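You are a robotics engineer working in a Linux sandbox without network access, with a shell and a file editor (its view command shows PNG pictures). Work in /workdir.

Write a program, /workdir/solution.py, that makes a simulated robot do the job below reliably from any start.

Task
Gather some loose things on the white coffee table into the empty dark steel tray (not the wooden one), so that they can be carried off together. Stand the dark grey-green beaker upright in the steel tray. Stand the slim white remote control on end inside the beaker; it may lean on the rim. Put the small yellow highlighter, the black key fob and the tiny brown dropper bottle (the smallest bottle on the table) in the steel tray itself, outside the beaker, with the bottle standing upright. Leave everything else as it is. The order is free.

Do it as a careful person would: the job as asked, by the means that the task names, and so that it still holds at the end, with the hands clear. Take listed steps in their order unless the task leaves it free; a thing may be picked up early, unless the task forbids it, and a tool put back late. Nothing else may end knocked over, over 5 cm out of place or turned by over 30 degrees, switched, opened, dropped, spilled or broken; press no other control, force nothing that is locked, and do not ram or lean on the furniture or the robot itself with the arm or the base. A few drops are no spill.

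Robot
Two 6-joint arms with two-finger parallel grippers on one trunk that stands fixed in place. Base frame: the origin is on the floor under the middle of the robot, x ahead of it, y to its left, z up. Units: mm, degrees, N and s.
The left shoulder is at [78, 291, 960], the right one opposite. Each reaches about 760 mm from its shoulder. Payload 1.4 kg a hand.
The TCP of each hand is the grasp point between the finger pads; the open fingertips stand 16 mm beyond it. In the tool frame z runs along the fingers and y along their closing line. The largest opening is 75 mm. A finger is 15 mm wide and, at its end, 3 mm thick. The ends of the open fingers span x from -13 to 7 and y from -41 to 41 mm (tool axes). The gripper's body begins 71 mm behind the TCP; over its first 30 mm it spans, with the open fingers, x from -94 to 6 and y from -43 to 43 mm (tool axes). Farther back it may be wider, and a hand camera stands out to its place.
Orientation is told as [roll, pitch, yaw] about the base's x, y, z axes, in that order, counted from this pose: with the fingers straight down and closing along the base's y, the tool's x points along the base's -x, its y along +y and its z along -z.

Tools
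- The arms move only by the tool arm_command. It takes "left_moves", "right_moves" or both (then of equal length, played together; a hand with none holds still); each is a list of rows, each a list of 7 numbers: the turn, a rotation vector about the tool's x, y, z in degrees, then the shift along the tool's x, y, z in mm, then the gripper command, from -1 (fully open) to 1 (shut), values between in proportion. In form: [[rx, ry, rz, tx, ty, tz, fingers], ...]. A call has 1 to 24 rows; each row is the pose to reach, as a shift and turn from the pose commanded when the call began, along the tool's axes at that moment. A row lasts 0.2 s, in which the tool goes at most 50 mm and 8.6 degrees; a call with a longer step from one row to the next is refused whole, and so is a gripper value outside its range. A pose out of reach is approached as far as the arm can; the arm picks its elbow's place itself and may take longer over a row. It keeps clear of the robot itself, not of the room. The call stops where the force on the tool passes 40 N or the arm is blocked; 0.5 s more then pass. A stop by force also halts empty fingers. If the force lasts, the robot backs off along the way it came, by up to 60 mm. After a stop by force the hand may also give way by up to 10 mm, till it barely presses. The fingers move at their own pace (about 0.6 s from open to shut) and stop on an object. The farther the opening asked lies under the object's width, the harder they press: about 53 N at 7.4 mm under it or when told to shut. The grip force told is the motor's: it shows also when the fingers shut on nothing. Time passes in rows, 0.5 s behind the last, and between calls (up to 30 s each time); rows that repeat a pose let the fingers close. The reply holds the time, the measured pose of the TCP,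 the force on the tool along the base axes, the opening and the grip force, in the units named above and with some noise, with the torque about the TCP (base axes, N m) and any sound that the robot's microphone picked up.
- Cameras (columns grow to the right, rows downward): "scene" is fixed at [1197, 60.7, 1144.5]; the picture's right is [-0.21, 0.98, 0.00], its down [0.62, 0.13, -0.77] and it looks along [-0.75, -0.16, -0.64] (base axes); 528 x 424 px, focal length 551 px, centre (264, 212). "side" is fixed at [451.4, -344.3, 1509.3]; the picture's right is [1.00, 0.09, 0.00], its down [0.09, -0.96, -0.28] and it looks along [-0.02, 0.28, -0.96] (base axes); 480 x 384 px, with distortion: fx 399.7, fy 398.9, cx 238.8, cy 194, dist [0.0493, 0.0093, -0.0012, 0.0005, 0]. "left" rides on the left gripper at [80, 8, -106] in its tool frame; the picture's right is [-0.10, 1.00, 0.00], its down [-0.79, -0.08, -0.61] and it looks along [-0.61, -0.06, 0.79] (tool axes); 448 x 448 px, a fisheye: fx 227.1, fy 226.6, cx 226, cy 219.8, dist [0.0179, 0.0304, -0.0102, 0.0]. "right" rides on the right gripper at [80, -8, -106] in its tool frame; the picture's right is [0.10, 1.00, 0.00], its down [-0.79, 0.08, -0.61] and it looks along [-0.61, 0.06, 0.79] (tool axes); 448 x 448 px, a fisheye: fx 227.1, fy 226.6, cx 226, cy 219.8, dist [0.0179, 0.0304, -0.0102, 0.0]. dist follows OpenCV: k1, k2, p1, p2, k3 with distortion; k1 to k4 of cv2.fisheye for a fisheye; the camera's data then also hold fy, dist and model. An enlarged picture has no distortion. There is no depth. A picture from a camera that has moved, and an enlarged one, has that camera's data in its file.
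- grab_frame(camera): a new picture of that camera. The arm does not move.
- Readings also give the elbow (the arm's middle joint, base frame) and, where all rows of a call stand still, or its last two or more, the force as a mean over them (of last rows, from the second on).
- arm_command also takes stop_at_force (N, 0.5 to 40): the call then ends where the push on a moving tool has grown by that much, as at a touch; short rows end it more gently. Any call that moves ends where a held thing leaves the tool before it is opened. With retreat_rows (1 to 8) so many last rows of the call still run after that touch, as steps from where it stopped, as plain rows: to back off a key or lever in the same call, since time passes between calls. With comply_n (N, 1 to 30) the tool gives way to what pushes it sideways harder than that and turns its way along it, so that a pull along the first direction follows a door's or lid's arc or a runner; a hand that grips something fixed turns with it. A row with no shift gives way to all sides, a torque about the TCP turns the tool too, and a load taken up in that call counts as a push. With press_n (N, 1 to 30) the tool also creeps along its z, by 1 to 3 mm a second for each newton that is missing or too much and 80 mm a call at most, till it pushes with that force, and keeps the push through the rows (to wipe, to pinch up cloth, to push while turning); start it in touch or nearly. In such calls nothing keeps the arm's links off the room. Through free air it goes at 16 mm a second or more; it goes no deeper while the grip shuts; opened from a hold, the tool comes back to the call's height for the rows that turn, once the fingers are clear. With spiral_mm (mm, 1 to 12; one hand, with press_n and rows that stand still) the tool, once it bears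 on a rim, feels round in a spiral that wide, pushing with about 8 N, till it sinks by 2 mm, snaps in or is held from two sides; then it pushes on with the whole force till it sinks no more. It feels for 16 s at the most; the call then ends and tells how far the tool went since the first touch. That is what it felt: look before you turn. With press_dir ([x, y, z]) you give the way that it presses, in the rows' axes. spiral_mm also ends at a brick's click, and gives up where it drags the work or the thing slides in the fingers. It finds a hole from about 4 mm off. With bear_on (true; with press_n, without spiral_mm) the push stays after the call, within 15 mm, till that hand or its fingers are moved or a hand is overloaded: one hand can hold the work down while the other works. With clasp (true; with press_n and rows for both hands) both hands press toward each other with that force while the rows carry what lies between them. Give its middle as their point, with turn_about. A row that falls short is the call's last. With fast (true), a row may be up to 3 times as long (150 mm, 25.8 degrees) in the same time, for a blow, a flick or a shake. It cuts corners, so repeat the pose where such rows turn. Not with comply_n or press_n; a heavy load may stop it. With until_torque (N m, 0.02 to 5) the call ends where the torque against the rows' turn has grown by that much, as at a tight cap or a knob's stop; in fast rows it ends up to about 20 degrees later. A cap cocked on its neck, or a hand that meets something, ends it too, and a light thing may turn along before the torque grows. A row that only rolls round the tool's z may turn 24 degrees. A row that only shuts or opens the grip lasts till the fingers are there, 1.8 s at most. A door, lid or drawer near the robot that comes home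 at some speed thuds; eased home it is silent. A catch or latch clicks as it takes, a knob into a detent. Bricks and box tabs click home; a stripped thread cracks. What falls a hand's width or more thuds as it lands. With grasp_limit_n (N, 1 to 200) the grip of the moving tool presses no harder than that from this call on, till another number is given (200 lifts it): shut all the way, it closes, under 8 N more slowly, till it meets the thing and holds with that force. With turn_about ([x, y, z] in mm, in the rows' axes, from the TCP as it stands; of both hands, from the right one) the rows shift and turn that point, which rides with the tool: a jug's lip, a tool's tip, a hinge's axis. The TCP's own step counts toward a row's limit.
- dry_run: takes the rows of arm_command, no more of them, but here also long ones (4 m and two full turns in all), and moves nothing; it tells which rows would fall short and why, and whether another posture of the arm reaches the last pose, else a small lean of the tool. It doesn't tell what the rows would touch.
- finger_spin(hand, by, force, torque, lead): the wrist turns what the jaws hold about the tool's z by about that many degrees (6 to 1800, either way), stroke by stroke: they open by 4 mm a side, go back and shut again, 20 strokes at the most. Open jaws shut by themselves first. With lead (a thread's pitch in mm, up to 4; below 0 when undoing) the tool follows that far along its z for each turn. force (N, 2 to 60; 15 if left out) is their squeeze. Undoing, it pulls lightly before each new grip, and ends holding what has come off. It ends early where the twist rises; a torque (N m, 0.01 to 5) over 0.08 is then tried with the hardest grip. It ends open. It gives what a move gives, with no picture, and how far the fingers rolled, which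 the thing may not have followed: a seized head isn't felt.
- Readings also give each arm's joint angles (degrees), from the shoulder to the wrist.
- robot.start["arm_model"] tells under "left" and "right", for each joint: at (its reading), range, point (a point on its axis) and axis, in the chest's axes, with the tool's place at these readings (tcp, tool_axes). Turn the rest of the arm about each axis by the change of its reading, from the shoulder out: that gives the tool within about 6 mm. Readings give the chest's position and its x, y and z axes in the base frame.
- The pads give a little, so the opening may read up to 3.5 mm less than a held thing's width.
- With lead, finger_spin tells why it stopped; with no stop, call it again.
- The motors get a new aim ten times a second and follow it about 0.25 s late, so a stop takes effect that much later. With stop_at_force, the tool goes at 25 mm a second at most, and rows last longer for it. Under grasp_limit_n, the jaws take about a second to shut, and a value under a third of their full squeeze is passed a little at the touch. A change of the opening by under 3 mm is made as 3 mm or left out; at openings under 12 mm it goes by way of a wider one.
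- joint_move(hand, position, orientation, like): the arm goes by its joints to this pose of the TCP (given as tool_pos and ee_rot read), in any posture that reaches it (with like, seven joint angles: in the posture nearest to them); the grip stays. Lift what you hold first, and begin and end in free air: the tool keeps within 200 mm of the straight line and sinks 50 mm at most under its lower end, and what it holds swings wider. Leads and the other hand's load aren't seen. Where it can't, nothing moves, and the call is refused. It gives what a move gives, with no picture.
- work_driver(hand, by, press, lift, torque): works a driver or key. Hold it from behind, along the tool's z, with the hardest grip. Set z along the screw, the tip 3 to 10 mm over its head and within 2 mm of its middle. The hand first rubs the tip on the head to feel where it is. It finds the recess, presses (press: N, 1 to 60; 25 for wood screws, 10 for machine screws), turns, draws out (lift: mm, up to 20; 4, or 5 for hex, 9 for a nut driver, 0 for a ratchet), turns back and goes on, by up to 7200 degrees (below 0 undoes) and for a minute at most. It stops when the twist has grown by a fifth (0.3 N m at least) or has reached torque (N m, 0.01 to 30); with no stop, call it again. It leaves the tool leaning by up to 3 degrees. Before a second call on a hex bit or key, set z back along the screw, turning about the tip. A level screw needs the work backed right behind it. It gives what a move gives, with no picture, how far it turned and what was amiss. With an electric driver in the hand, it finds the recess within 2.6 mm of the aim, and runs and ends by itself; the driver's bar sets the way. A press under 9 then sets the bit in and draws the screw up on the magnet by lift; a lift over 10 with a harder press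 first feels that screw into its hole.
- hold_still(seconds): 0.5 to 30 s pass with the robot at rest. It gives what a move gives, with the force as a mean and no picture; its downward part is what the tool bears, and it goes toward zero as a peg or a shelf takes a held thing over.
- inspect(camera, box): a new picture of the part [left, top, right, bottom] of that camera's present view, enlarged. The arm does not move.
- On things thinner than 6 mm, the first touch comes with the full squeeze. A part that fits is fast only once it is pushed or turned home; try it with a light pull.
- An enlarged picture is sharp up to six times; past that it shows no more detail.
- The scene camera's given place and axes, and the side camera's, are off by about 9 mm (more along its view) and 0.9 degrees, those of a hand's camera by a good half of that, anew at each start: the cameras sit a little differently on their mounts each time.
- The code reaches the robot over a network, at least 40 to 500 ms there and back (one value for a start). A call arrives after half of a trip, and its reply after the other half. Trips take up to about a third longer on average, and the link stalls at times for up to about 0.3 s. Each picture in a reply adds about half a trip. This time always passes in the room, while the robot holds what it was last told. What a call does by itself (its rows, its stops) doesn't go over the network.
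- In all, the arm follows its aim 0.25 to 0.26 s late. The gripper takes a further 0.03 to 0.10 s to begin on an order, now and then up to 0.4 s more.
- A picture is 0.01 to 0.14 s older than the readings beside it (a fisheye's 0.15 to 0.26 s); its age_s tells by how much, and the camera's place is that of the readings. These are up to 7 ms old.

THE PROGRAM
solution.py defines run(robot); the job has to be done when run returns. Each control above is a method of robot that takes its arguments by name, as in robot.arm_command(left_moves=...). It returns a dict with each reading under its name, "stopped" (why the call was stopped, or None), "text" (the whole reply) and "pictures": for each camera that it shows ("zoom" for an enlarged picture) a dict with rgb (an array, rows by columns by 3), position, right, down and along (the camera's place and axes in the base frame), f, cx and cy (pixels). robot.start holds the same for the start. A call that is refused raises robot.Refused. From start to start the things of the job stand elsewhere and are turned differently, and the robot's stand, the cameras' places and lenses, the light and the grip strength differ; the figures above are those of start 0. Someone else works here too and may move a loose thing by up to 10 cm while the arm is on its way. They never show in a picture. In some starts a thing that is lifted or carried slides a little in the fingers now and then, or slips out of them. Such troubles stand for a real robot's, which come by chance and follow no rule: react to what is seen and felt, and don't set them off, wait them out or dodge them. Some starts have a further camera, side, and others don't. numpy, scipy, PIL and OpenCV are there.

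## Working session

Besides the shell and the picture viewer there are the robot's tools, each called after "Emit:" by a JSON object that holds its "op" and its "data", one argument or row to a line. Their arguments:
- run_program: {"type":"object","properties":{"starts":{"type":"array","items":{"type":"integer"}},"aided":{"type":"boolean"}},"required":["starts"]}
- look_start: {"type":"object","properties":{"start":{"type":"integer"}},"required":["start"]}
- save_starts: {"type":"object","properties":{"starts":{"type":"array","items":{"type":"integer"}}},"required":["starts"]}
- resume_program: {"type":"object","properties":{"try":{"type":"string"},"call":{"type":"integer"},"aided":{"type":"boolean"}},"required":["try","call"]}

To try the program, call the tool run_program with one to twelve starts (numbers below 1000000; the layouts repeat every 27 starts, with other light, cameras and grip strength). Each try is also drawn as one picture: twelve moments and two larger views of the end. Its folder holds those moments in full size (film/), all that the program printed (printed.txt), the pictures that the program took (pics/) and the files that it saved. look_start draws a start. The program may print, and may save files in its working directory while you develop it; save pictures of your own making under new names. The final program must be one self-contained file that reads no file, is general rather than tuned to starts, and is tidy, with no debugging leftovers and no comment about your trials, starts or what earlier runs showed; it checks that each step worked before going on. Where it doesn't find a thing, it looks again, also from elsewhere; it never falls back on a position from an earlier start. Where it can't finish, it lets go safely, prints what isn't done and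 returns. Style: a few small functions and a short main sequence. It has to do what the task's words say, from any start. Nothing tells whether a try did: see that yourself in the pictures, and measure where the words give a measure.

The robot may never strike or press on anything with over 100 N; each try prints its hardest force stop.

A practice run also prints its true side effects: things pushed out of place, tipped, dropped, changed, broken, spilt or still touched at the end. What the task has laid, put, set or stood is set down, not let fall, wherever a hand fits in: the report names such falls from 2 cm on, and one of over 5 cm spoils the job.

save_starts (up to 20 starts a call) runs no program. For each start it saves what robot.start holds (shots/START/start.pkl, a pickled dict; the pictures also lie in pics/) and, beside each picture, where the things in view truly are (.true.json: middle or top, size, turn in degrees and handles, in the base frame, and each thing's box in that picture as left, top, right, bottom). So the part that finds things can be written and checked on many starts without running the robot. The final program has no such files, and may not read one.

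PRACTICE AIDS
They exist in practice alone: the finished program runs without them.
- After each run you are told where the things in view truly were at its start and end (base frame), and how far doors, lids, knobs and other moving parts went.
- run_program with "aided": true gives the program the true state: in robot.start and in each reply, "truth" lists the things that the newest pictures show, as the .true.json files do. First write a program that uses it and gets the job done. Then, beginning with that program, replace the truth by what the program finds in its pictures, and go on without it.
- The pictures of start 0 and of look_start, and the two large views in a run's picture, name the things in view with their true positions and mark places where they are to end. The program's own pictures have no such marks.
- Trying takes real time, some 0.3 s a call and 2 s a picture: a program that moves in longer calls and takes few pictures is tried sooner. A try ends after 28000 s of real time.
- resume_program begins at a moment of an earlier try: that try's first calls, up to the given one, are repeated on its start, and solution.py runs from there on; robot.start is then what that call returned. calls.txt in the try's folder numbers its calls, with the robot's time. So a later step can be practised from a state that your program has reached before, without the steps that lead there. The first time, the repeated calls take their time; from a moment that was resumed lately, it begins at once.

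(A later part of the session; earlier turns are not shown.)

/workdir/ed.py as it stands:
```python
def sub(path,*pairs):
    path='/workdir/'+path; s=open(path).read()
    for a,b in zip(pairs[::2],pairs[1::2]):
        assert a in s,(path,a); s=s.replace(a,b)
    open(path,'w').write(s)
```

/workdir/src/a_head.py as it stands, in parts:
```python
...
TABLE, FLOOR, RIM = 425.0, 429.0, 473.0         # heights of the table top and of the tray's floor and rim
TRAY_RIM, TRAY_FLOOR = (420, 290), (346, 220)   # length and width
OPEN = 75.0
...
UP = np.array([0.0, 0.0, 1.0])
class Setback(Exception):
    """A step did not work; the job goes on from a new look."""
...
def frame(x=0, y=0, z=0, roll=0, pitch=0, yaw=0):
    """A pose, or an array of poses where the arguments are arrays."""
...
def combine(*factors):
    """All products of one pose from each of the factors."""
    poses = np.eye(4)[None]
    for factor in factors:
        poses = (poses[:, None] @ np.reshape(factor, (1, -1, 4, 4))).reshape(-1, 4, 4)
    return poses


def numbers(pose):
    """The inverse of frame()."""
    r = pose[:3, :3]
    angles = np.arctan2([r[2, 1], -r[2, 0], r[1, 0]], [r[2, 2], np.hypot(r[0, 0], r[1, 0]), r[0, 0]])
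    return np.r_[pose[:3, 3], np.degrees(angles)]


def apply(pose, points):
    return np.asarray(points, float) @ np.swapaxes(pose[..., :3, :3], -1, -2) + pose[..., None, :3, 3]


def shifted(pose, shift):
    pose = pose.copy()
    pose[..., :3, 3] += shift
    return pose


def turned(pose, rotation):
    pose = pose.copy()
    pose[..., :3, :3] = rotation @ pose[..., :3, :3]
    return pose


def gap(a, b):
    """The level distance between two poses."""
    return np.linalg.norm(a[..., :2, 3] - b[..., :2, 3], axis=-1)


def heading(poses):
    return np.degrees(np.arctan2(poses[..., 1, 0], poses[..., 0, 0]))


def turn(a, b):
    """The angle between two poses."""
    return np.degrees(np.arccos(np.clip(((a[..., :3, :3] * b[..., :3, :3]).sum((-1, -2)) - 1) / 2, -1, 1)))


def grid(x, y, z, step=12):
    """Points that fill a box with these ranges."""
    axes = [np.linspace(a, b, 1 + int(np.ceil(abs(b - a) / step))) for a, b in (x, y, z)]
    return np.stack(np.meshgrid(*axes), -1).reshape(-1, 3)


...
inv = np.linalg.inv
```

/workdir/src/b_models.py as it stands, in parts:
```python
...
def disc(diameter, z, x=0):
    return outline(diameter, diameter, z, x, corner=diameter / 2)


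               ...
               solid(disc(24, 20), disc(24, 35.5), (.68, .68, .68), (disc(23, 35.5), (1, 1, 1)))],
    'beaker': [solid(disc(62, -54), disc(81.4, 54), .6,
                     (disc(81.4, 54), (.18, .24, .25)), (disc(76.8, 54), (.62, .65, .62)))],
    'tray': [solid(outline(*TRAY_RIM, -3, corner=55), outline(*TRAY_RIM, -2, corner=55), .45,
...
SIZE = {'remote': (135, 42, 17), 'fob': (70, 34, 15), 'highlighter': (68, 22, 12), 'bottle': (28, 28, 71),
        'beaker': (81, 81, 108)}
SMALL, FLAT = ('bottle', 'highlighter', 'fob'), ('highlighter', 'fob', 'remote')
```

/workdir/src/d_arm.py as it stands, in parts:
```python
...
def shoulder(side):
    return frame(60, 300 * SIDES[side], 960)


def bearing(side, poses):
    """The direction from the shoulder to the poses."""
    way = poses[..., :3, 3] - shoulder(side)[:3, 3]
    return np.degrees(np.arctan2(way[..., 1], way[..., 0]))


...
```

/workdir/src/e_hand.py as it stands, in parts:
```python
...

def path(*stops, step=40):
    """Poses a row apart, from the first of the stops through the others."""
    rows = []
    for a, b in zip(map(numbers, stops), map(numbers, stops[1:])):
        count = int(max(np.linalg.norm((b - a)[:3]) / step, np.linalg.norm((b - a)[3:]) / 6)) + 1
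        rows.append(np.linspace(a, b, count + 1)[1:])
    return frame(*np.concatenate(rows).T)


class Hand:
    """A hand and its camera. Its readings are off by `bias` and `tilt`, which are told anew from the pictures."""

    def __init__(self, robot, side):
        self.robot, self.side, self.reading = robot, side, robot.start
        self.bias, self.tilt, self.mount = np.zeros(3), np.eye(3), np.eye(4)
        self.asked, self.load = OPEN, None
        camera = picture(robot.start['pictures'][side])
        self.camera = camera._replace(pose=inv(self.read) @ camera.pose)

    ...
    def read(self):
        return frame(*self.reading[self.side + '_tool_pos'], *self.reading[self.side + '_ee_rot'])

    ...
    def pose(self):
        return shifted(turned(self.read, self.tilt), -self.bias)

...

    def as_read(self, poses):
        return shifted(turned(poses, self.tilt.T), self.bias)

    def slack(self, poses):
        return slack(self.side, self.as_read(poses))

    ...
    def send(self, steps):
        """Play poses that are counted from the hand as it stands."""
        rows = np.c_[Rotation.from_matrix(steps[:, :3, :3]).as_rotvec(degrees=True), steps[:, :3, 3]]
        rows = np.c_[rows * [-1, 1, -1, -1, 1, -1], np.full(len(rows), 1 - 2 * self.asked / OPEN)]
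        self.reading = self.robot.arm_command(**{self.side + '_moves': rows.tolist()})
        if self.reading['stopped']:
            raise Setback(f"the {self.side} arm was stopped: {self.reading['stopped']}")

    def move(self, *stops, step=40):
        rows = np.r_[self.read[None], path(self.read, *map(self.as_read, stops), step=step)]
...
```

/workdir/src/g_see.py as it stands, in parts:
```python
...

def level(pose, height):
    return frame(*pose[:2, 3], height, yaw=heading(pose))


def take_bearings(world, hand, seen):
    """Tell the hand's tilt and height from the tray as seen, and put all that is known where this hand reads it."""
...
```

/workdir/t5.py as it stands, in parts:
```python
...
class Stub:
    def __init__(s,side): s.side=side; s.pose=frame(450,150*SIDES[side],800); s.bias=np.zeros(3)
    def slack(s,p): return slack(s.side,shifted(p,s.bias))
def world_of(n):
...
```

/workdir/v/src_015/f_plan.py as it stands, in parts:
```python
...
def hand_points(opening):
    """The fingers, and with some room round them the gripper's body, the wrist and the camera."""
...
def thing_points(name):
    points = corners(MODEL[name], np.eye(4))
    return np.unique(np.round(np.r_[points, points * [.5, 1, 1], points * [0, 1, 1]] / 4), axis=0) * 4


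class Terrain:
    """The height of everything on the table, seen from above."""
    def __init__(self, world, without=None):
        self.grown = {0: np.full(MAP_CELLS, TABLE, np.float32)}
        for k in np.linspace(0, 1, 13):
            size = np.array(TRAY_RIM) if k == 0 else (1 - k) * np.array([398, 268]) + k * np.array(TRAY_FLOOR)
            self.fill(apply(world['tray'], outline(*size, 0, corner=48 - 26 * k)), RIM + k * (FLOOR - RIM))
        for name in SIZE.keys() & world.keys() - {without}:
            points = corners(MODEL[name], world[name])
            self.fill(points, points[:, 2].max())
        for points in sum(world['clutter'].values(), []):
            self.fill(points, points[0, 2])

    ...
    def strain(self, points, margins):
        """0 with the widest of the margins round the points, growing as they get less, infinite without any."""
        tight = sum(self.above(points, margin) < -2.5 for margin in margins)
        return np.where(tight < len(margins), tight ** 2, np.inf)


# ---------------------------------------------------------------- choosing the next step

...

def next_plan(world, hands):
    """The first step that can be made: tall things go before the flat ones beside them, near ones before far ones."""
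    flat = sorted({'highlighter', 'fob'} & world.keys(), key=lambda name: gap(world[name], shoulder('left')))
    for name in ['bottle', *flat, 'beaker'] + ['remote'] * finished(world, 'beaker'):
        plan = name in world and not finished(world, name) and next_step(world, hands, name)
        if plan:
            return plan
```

View /workdir/v/a.jpg

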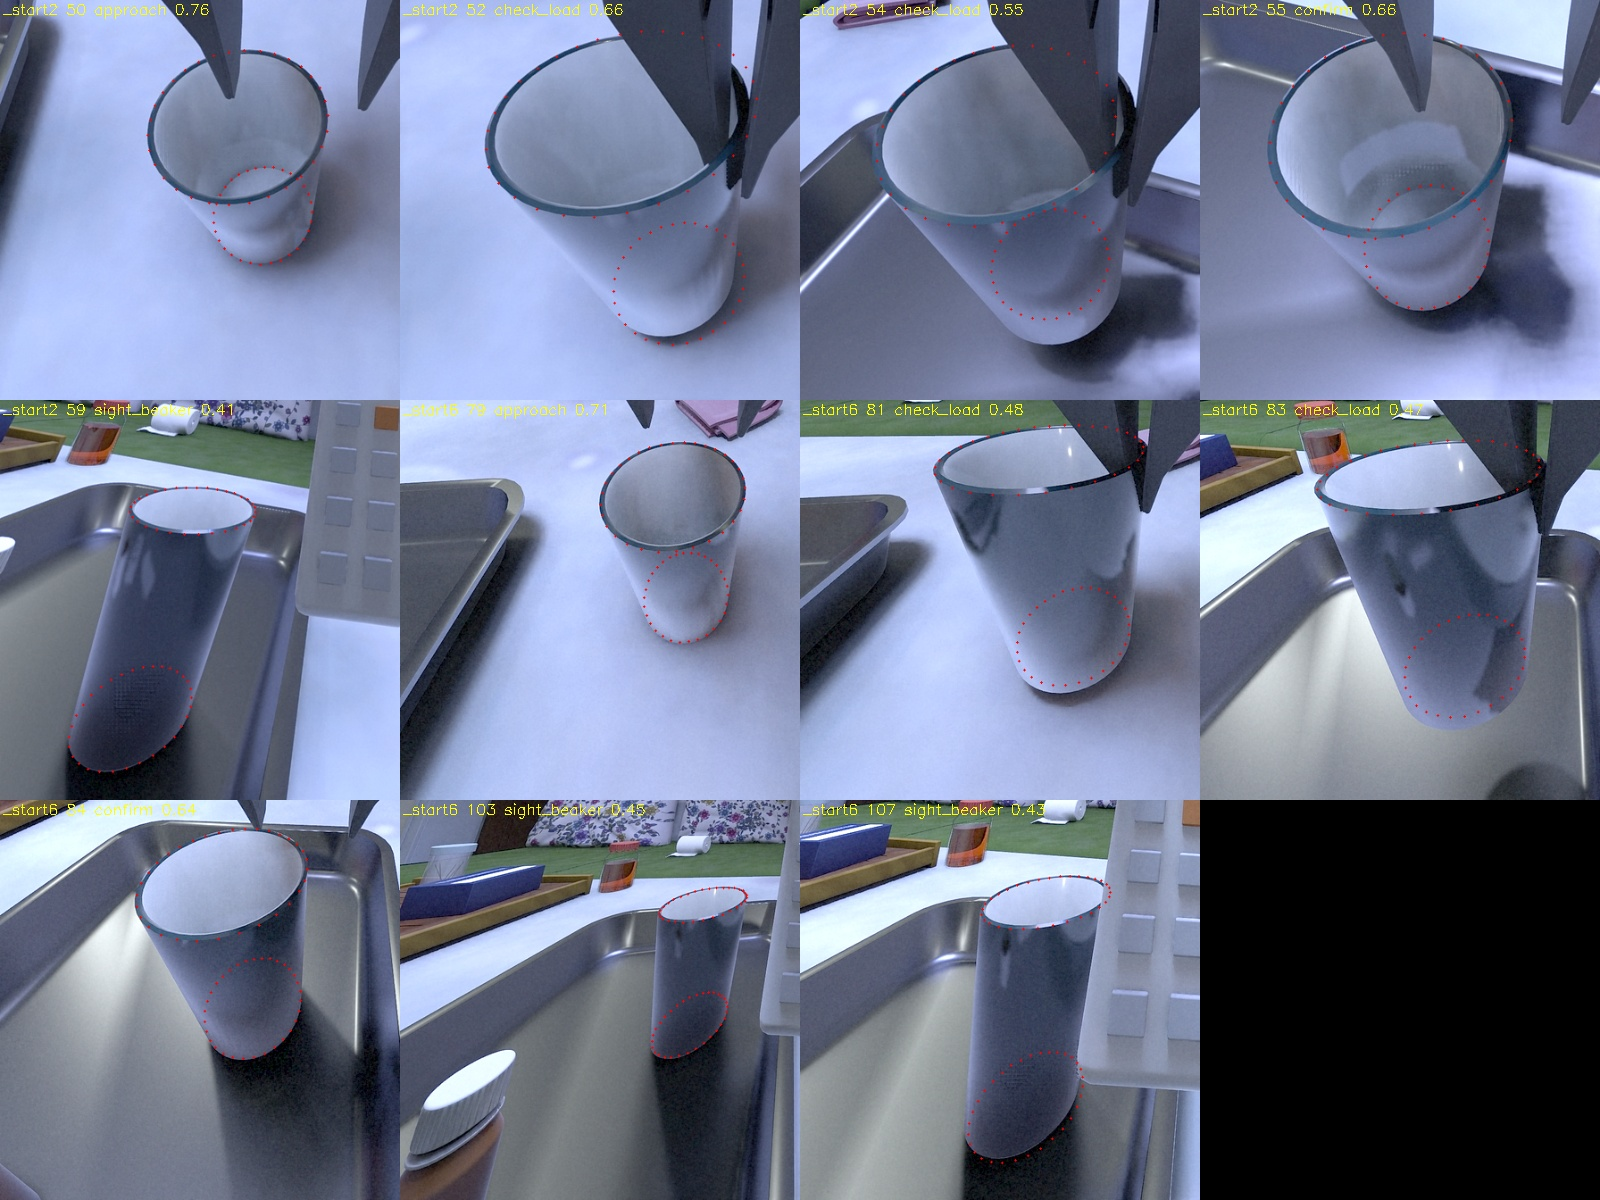

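```bash
cd /workdir && python3 - <<'EOF'
from ed import sub
# ---- geometry
s=open('src/a_head.py').read(); i=s.index('def numbers('); j=s.index('def apply(')
open('dv.py','a').write(s[i:j]); open('src/a_head.py','w').write(s[:i]+s[j:])
sub('src/a_head.py','''def turn(a, b):''','''def level(pose, height):
    return frame(*pose[:2, 3], height, yaw=heading(pose))


def turn(a, b):''')
sub('src/b_models.py',"disc(81.4, 54), .6,\n","disc(81.4, 54), (.5, .52, .5),\n","(disc(76.8, 54), (.62, .65, .62))","(disc(76.8, 54), (.7, .72, .7))",
"SMALL, FLAT = ('bottle', 'highlighter', 'fob'), ('highlighter', 'fob', 'remote')\n",
'''OPENING = {'remote': 66, 'fob': 58, 'highlighter': 46, 'bottle': 56, 'beaker': 40}      # of the fingers, round each
SMALL, FLAT = ('bottle', 'highlighter', 'fob'), ('highlighter', 'fob', 'remote')


def lies(name, pose):
    return name in FLAT or pose[2, 2] < .7
''')
# ---- hand
s=open('src/e_hand.py').read(); i=s.index('def path('); j=s.index('class Hand')
open('src/e_hand.py','w').write(s[:i]+'''def path(*stops, step=40):
    """Poses a row apart, from the first of the stops through the others. The wrist never rolls round behind."""
    def parts(pose):
        twist = np.degrees(np.arctan2(pose[1, 0] - pose[0, 1], pose[0, 0] + pose[1, 1]))
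        swing = Rotation.from_matrix((pose @ frame(yaw=-twist))[:3, :3]).as_rotvec(degrees=True)
        return np.r_[pose[:3, 3], swing, twist]

    rows = []
    for a, b in zip(map(parts, stops), map(parts, stops[1:])):
        count = int(max(np.linalg.norm((b - a)[:3]) / step, np.linalg.norm((b - a)[3:]) / 6)) + 1
        rows.extend(np.linspace(a, b, count + 1)[1:])
    rows = np.array(rows)
    return turned(frame(*rows.T[:3], yaw=rows[:, 6]), Rotation.from_rotvec(rows[:, 3:6], degrees=True).as_matrix())


'''+s[j:])
sub('src/e_hand.py',"        return shifted(turned(self.read, self.tilt), -self.bias)","        return self.as_true(self.read)",
'''    def as_read(''','''    def as_true(self, poses):
        return shifted(turned(poses, self.tilt), -self.bias)

    def as_read(''',"self.asked, self.load = OPEN, None","self.asked, self.load, self.taken_at = OPEN, None, None",
'''        self.reading = self.robot.arm_command(**{self.side + '_moves': rows.tolist()})
''','''        try:
            self.reading = self.robot.arm_command(**{self.side + '_moves': rows.tolist()})
        except self.robot.Refused as refusal:
            raise Setback(f'a move of the {self.side} arm was refused: {refusal}')
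''')
# ---- planner
s=open('src/f_plan.py').read(); i=s.index('# ---------------------------------------------------------------- choosing the next step')
open('src/f_plan.py','w').write(s[:i].replace('np.array([398, 268])','np.array([400, 270])').replace('corner=48 - 26 * k','corner=50 - 28 * k')+'''# ---------------------------------------------------------------- ways to hold a thing: poses of the hand and costs

def in_tray(world, pose):
    return bool((abs((inv(world['tray']) @ pose)[:2, 3]) < np.array(TRAY_RIM) / 2 - 15).all())


def surface(world, pose):
    return FLOOR if in_tray(world, pose) else TABLE


def rest_on(poses, points, height):
    """The poses raised or lowered till the lowest of their points is at this height."""
    return shifted(poses, (height - apply(poses, points)[..., 2].min(-1))[..., None] * UP)


def stretch(hand, poses):
    """The cost of coming near the joints' limits."""
    room = hand.slack(poses)
    return np.where(room > 1.5, np.maximum(8 - room, 0) ** 2 / 8, np.inf)


def across(world, name, along, pitches, rolls=0):
    """Hand poses across the width of a thing that lies, with the fingertips down on the surface."""
    pose = world[name]
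    axis = heading(pose if name in FLAT else pose @ frame(pitch=-90))
    poses = combine(frame(*pose[:3, 3], yaw=axis + [0, 180]), frame(along), frame(roll=rolls), frame(pitch=pitches),
                    frame(-2, 0, 9))
    return rest_on(poses, grid((-7, 5), np.array([-.5, .5]) * OPENING[name], (-16, -16), 80), surface(world, pose))


def grasps(world, name, hand):
    """The beaker by its rim, the standing bottle by its body, what lies across its width."""
    pose, turns, pitches = world[name], frame(yaw=np.arange(0, 360, 15)), np.arange(-55, 26, 5)
    if name == 'beaker':
        poses = combine(pose, turns, frame(0, [39.5, -39.5], 54, [-5, 5]), frame(pitch=pitches[2:12]), frame(-8, 0, -4))
    elif lies(name, pose):
        poses = across(world, name, [0, -10, -20], pitches, [0, -8, 8])
    else:
        poses = combine(pose, turns, frame(pitch=pitches[2:-3]), frame(-4, 0, 4))
    awkward = lies(name, pose) * (gap(poses, pose) / 15 + 40 * abs(poses[:, 2, 1]))
    return poses, 6 * (1 - poses[:, 2, 2]) + awkward + stretch(hand, poses)


def end_grasps(world, name, hand):
    """The remote by one end, so that it hangs down when the fingers point ahead."""
    poses = across(world, name, 50, [10, 15, 20, 25])
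    return poses, stretch(hand, poses)


def presses(world, name, hand):
    """One tip of the open fingers on a flat thing's nearer half. That reaches farther than any grasp."""
    length, width, height = SIZE[name]
    ends = shifted(world[name] @ frame([(width - length) / 2, (length - width) / 2]), height / 2 * UP)
    spot = min(ends, key=lambda end: gap(end, shoulder(hand.side)))
    aims = combine(frame(*spot[:3, 3], yaw=bearing(hand.side, spot) + np.arange(-30, 31, 10)),
                   frame(5, 0, 4, 0, np.arange(-54, -29, 4)))
    poses = np.concatenate([combine(aims, frame(yaw=-side * np.array([0, 20, 40, 60])), frame(7, side * 38.5, 16))
                            for side in (-1, 1)])
    room = hand.slack(poses)
    return poses, np.where(room > -8, np.maximum(5 - room, 0) ** 2, np.inf)


def as_held(world, name, hand):
    return hand.pose[None], np.zeros(1)


def opening(name, holds):
    return OPEN if holds is presses else OPENING[name]


# ---------------------------------------------------------------- places to put a thing: its poses and costs

HOME = {'bottle': (10, 78), 'highlighter': (-125, -10), 'fob': (-105, 55), 'beaker': (60, -30)}   # wished-for spots


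def spots(world, name, hand, places, height, yaws):
    """The thing at those of the places that the hand may reach, and the cost of its nearness to anything else."""
    goals = combine(places[gap(places, shoulder(hand.side)) < 640], frame(yaw=yaws))
    goals[:, 2, 3] = height + SIZE[name][2] / 2
    return goals, Terrain(world, name).strain(apply(goals, thing_points(name)), (4, 10, 16, 24, 32))


def tray_places(world, name, hand, home=None):
    floor = combine(world['tray'], frame(*grid((-155, 155), (-95, 95), (0, 0), 10).T))
    yaws = np.arange(0, 360, 20) if lies(name, world[name]) else heading(world[name]) + np.arange(-60, 61, 20)
    goals, costs = spots(world, name, hand, floor, FLOOR, yaws)
    costs = costs + gap(goals, world['tray'] @ frame(*home or HOME[name])) / 25
    if name == 'beaker':
        turns = bearing(hand.side, goals)[:, None] + [-30, -15, 0, 15, 30]
        costs = costs + stretch(hand, frame(goals[:, :1, 3], goals[:, 1:2, 3], FLOOR + 125, 0, -75, turns)).min(1)
    return goals, costs


def corner_cleared(world, name, hand):
    return tray_places(world, name, hand, home=(-110, -70))


def in_beaker(world, name, hand):
    """The remote on end in the beaker, if need be leaning a little."""
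    stand = frame(*world['beaker'][:2, 3], FLOOR + 5 + SIZE[name][0] / 2, yaw=np.arange(0, 360, 10))
    goals = combine(stand, frame(pitch=np.add.outer([-90, 90], [0, -5, 5, -10, 10]).ravel()), frame(roll=[0, 180]))
    return goals, 400 * (1 - abs(goals[:, 2, 0]))


def on_table(world, goals, costs, name):
    """Rule out places nearer to the table's edge than anything has been seen to stand."""
    return goals, np.where(apply(goals, thing_points(name))[..., 0].min(1) > world['edge'], costs, np.inf)


def handy_places(world, name, hand):
    """Places on the table where the thing lies well for its grasp: the remote across the arm, the others along it."""
    around = combine(frame(*world[name][:2, 3]), frame(*grid((-150, 90), (-120, 120), (0, 0), 15).T))
    goals, costs = spots(world, name, hand, around, TABLE, np.arange(0, 360, 20))
    askew = abs(np.sin(np.radians(heading(goals) - bearing(hand.side, goals) - 90 * (name == 'remote'))))
    wanted = 330 if name == 'remote' else 440
    costs = costs + 20 * askew + abs(gap(goals, shoulder(hand.side)) - wanted) / 15 + gap(goals, world[name]) / 50
    return on_table(world, goals, costs, name)


def nearer_places(world, name, hand):
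    """Places nearer to the shoulder, or with more room round them, that the thing can slide to in a straight line."""
    shifts = grid((-200, 60), (-140, 140), (0, 0), 10)
    goals = combine(frame(*shifts.T), world[name])
    terrain, now = Terrain(world, name), apply(world[name], thing_points(name))
    costs = terrain.strain(now + shifts[:, None], (4, 12, 24, 40)) + 3 * np.max(
        [terrain.strain(now + k * shifts[:, None], (0, 4)) for k in (.2, .4, .6, .8)], 0)
    costs = costs + np.maximum(gap(goals, shoulder(hand.side)) - 400, 0) / 8 + gap(goals, world[name]) / 50
    costs[gap(goals, world[name]) < 30] = np.inf
    return (goals, costs) if in_tray(world, world[name]) else on_table(world, goals, costs, name)


# ---------------------------------------------------------------- choosing the next step

Plan = namedtuple('Plan', 'name hand holds places grasp goal cost')


def change(poses, now):
    """A cost that makes a new plan keep to the pose already taken."""
    return np.minimum(gap(poses, now) + turn(poses, now), 40) / 10


def choose(world, name, hand, holds, places, keep=None):
    """The cheapest pair of a hold and a place for which the hand reaches and fits at both ends, or None."""
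    terrain, points = Terrain(world, name), hand_points(opening(name, holds))
    poses, costs = holds(world, name, hand)
    if holds is not as_held:
        costs = costs + terrain.strain(apply(poses, points), (2, 6, 10, 16, 22))
        costs = costs + turn(poses, hand.pose) / 100 + change(poses, hand.pose)
    usable = [i for i in np.argsort(costs)[:100] if costs[i] < np.inf]
    goals, goal_costs = places(world, name, hand)
    goal_costs = goal_costs + (0 if keep is None else change(goals, keep))
    goals, goal_costs = goals[np.isfinite(goal_costs)], goal_costs[np.isfinite(goal_costs)]
    if not usable or not len(goals):
        return None
    grips = inv(world[name]) @ poses[usable]
    totals = np.array([stretch(hand, goals @ grip) + cost + goal_costs for grip, cost in zip(grips, costs[usable])])
    order, plan = np.argsort(totals, axis=None)[:np.isfinite(totals).sum()], None
    for start in range(0, len(order), 500):
        i, j = np.unravel_index(order[start:start + 500], totals.shape)
        if plan and plan.cost <= totals[i[0], j[0]]:
            break
        way = [world[name] + k * (goals[j] - world[name]) for k in ((.25, .5, .75, 1) if holds is presses else (1,))]
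        full = totals[i, j] + np.max([terrain.strain(apply(w @ grips[i], points), (2, 6, 12, 20)) for w in way], 0)
        k = full.argmin()
        if full[k] < (plan.cost if plan else np.inf):
            plan = Plan(name, hand, holds, places, grips[i[k]], goals[j[k]], full[k])
    return plan


def finished(world, name):
    pose = world.get(name)
    if pose is None or not in_tray(world, pose):
        return False
    if name == 'remote':
        return finished(world, 'beaker') and bool(gap(pose, world['beaker']) < 30 and abs(pose[2, 0]) > .8)
    return name in FLAT or not lies(name, pose)


def next_step(world, hands, name):
    """Carry the thing to its place; else make room for it, lay it better on the table or slide it nearer."""
    hand, other = sorted(hands, key=lambda hand: gap(world[name], shoulder(hand.side)))
    final = (end_grasps, in_beaker) if name == 'remote' else (grasps, tray_places)
    plan = choose(world, name, hand, *final)
    placed = [thing for thing in SMALL if finished(world, thing)]
    if not plan and placed and choose({k: v for k, v in world.items() if k not in placed}, name, hand, *final):
        blocker = min(placed, key=lambda thing: gap(world[thing], shoulder(hand.side)))
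        plan = choose(world, blocker, other, *(presses, nearer_places) if blocker in FLAT else (grasps, corner_cleared))
    if not plan and name in FLAT:
        plan = choose(world, name, hand, grasps, handy_places) or choose(world, name, hand, presses, nearer_places)
    return plan


'''+s[s.index('def next_plan('):])
EOF
sed -i 's/def slack(s,p): return slack(s.side,shifted(p,s.bias))/def slack(s,p): return slack(s.side,shifted(p,s.bias))/' t5.py
(time python3 t5.py $(seq 0 2 26)) > v/o1.txt 2>&1 & python3 t5.py $(seq 1 2 26) > v/o2.txt; wait; cat v/o1.txt v/o2.txt
```

```text
0: Lbot:tray(10) Lhig:tray(41) Lfob:near(13) Lfob:tray(30) Rbea:tray(6) Rrem:in_b(5)  OK 2
2: Lbot:tray(6) Lhig:tray(5) Lfob:near(11) Lfob:tray(8) Rbea:tray(6) Rrem:in_b(5)  OK 4
4: Lbot:tray(5) Lhig:tray(6) Lfob:tray(12) Rbea:tray(5) Rrem:hand(7) Rrem:in_b(5)  OK 2
6: Lbot:tray(5) Lhig:tray(5) Lfob:tray(14) Rbea:tray(5) Rrem:in_b(5)  OK 2
8: Lbot:tray(9) Lfob:tray(31) Lhig:tray(27) Rbea:tray(7) Rrem:hand(7) Rrem:in_b(5)  OK 2
10: Lbot:tray(16) Rbot:corn(5) Lhig:tray(28) Lfob:near(8) Rhig:near(14) Lfob:tray(36) Rbea:tray(7) Rrem:in_b(16)  OK 4
12: Lbot:tray(9) Lhig:tray(46) Lfob:tray(33) Rbea:tray(6) Rrem:hand(12) Rrem:in_b(5)  OK 1
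14: Lbot:tray(5) Lhig:tray(11) Lfob:near(7) Lfob:tray(8) Rbea:tray(6) Rrem:hand(8) Rrem:in_b(5)  OK 3
16: Lbot:tray(8) Lhig:tray(34) Lfob:near(9) Lfob:tray(44) Rbea:tray(6) Rrem:hand(7) Rrem:in_b(5)  OK 2
18: Lbot:tray(6) Lhig:tray(4) Lfob:tray(12) Rbea:tray(7) Rrem:hand(6) Rrem:in_b(5)  OK 2
20: Lbot:tray(7) Lhig:tray(13) Lfob:near(12) Lfob:tray(20) Rbea:tray(5) Rrem:hand(8) Rrem:in_b(5)  OK 3
22: Lbot:tray(7) Lhig:tray(14) Lfob:near(9) Lfob:tray(7) Rbea:tray(5) Rrem:in_b(5)  OK 3
24: Lbot:tray(7) Lhig:near(7) Lhig:tray(6) Lfob:near(8) Lfob:tray(14) Rbea:tray(7) Rrem:in_b(6)  OK 3
26: Lbot:tray(5) Lfob:near(5) Lfob:tray(3) Lhig:tray(11) Rbea:tray(5) Rrem:in_b(5)  OK 3

real	0m35.925s
user	0m34.538s
sys	0m0.986s
1: Lbot:tray(8) Lfob:tray(16) Lhig:tray(32) Rbea:tray(5) Rrem:in_b(4)  OK 2
3: Lbot:tray(5) Lhig:tray(14) Lfob:near(8) Lfob:tray(7) Rbea:tray(5) Rrem:in_b(5)  OK 4
5: Lbot:tray(5) Lhig:tray(10) Lfob:tray(20) Rbea:tray(5) Rrem:in_b(5)  OK 2
7: Lbot:tray(7) Lhig:tray(12) Lfob:near(8) Lfob:tray(11) Rbea:tray(5) Rrem:in_b(5)  OK 3
9: Lbot:tray(6) Lhig:tray(13) Lfob:near(20) Lfob:tray(12) Rbea:tray(5) Rrem:in_b(5)  OK 4
11: Lbot:tray(6) Lhig:near(9) Lhig:tray(5) Lfob:tray(16) Rbea:tray(6) Rrem:hand(7) Rrem:in_b(5)  OK 3
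13: Lbot:tray(7) Lfob:tray(7) Lhig:near(8) Lhig:tray(33) Rbea:tray(6) Rrem:in_b(5)  OK 2
15: Lbot:tray(6) Lhig:tray(7) Lfob:near(26) Lfob:tray(19) Rbea:tray(5) Rrem:hand(7) Rrem:in_b(5)  OK 4
17: Lbot:tray(10) Lhig:tray(17) Lfob:near(19) Rbot:corn(6) Lfob:tray(11) Rbea:tray(6) Rrem:in_b(14)  OK 4
19: Lbot:tray(5) Lhig:tray(5) Lfob:near(7) Lfob:tray(14) Rbea:tray(6) Rrem:in_b(5)  OK 4
21: Lbot:tray(6) Lhig:tray(20) Lfob:tray(35) Rbea:tray(5) Rrem:in_b(5)  OK 2
23: Lbot:tray(7) Lhig:tray(13) Lfob:near(8) Lfob:tray(37) Rbea:tray(5) Rrem:hand(7) Rrem:in_b(5)  OK 4
25: Lbot:tray(7) Lhig:tray(5) Lfob:near(8) Lfob:tray(12) Rbea:tray(5) Rrem:in_b(5)  OK 3
```

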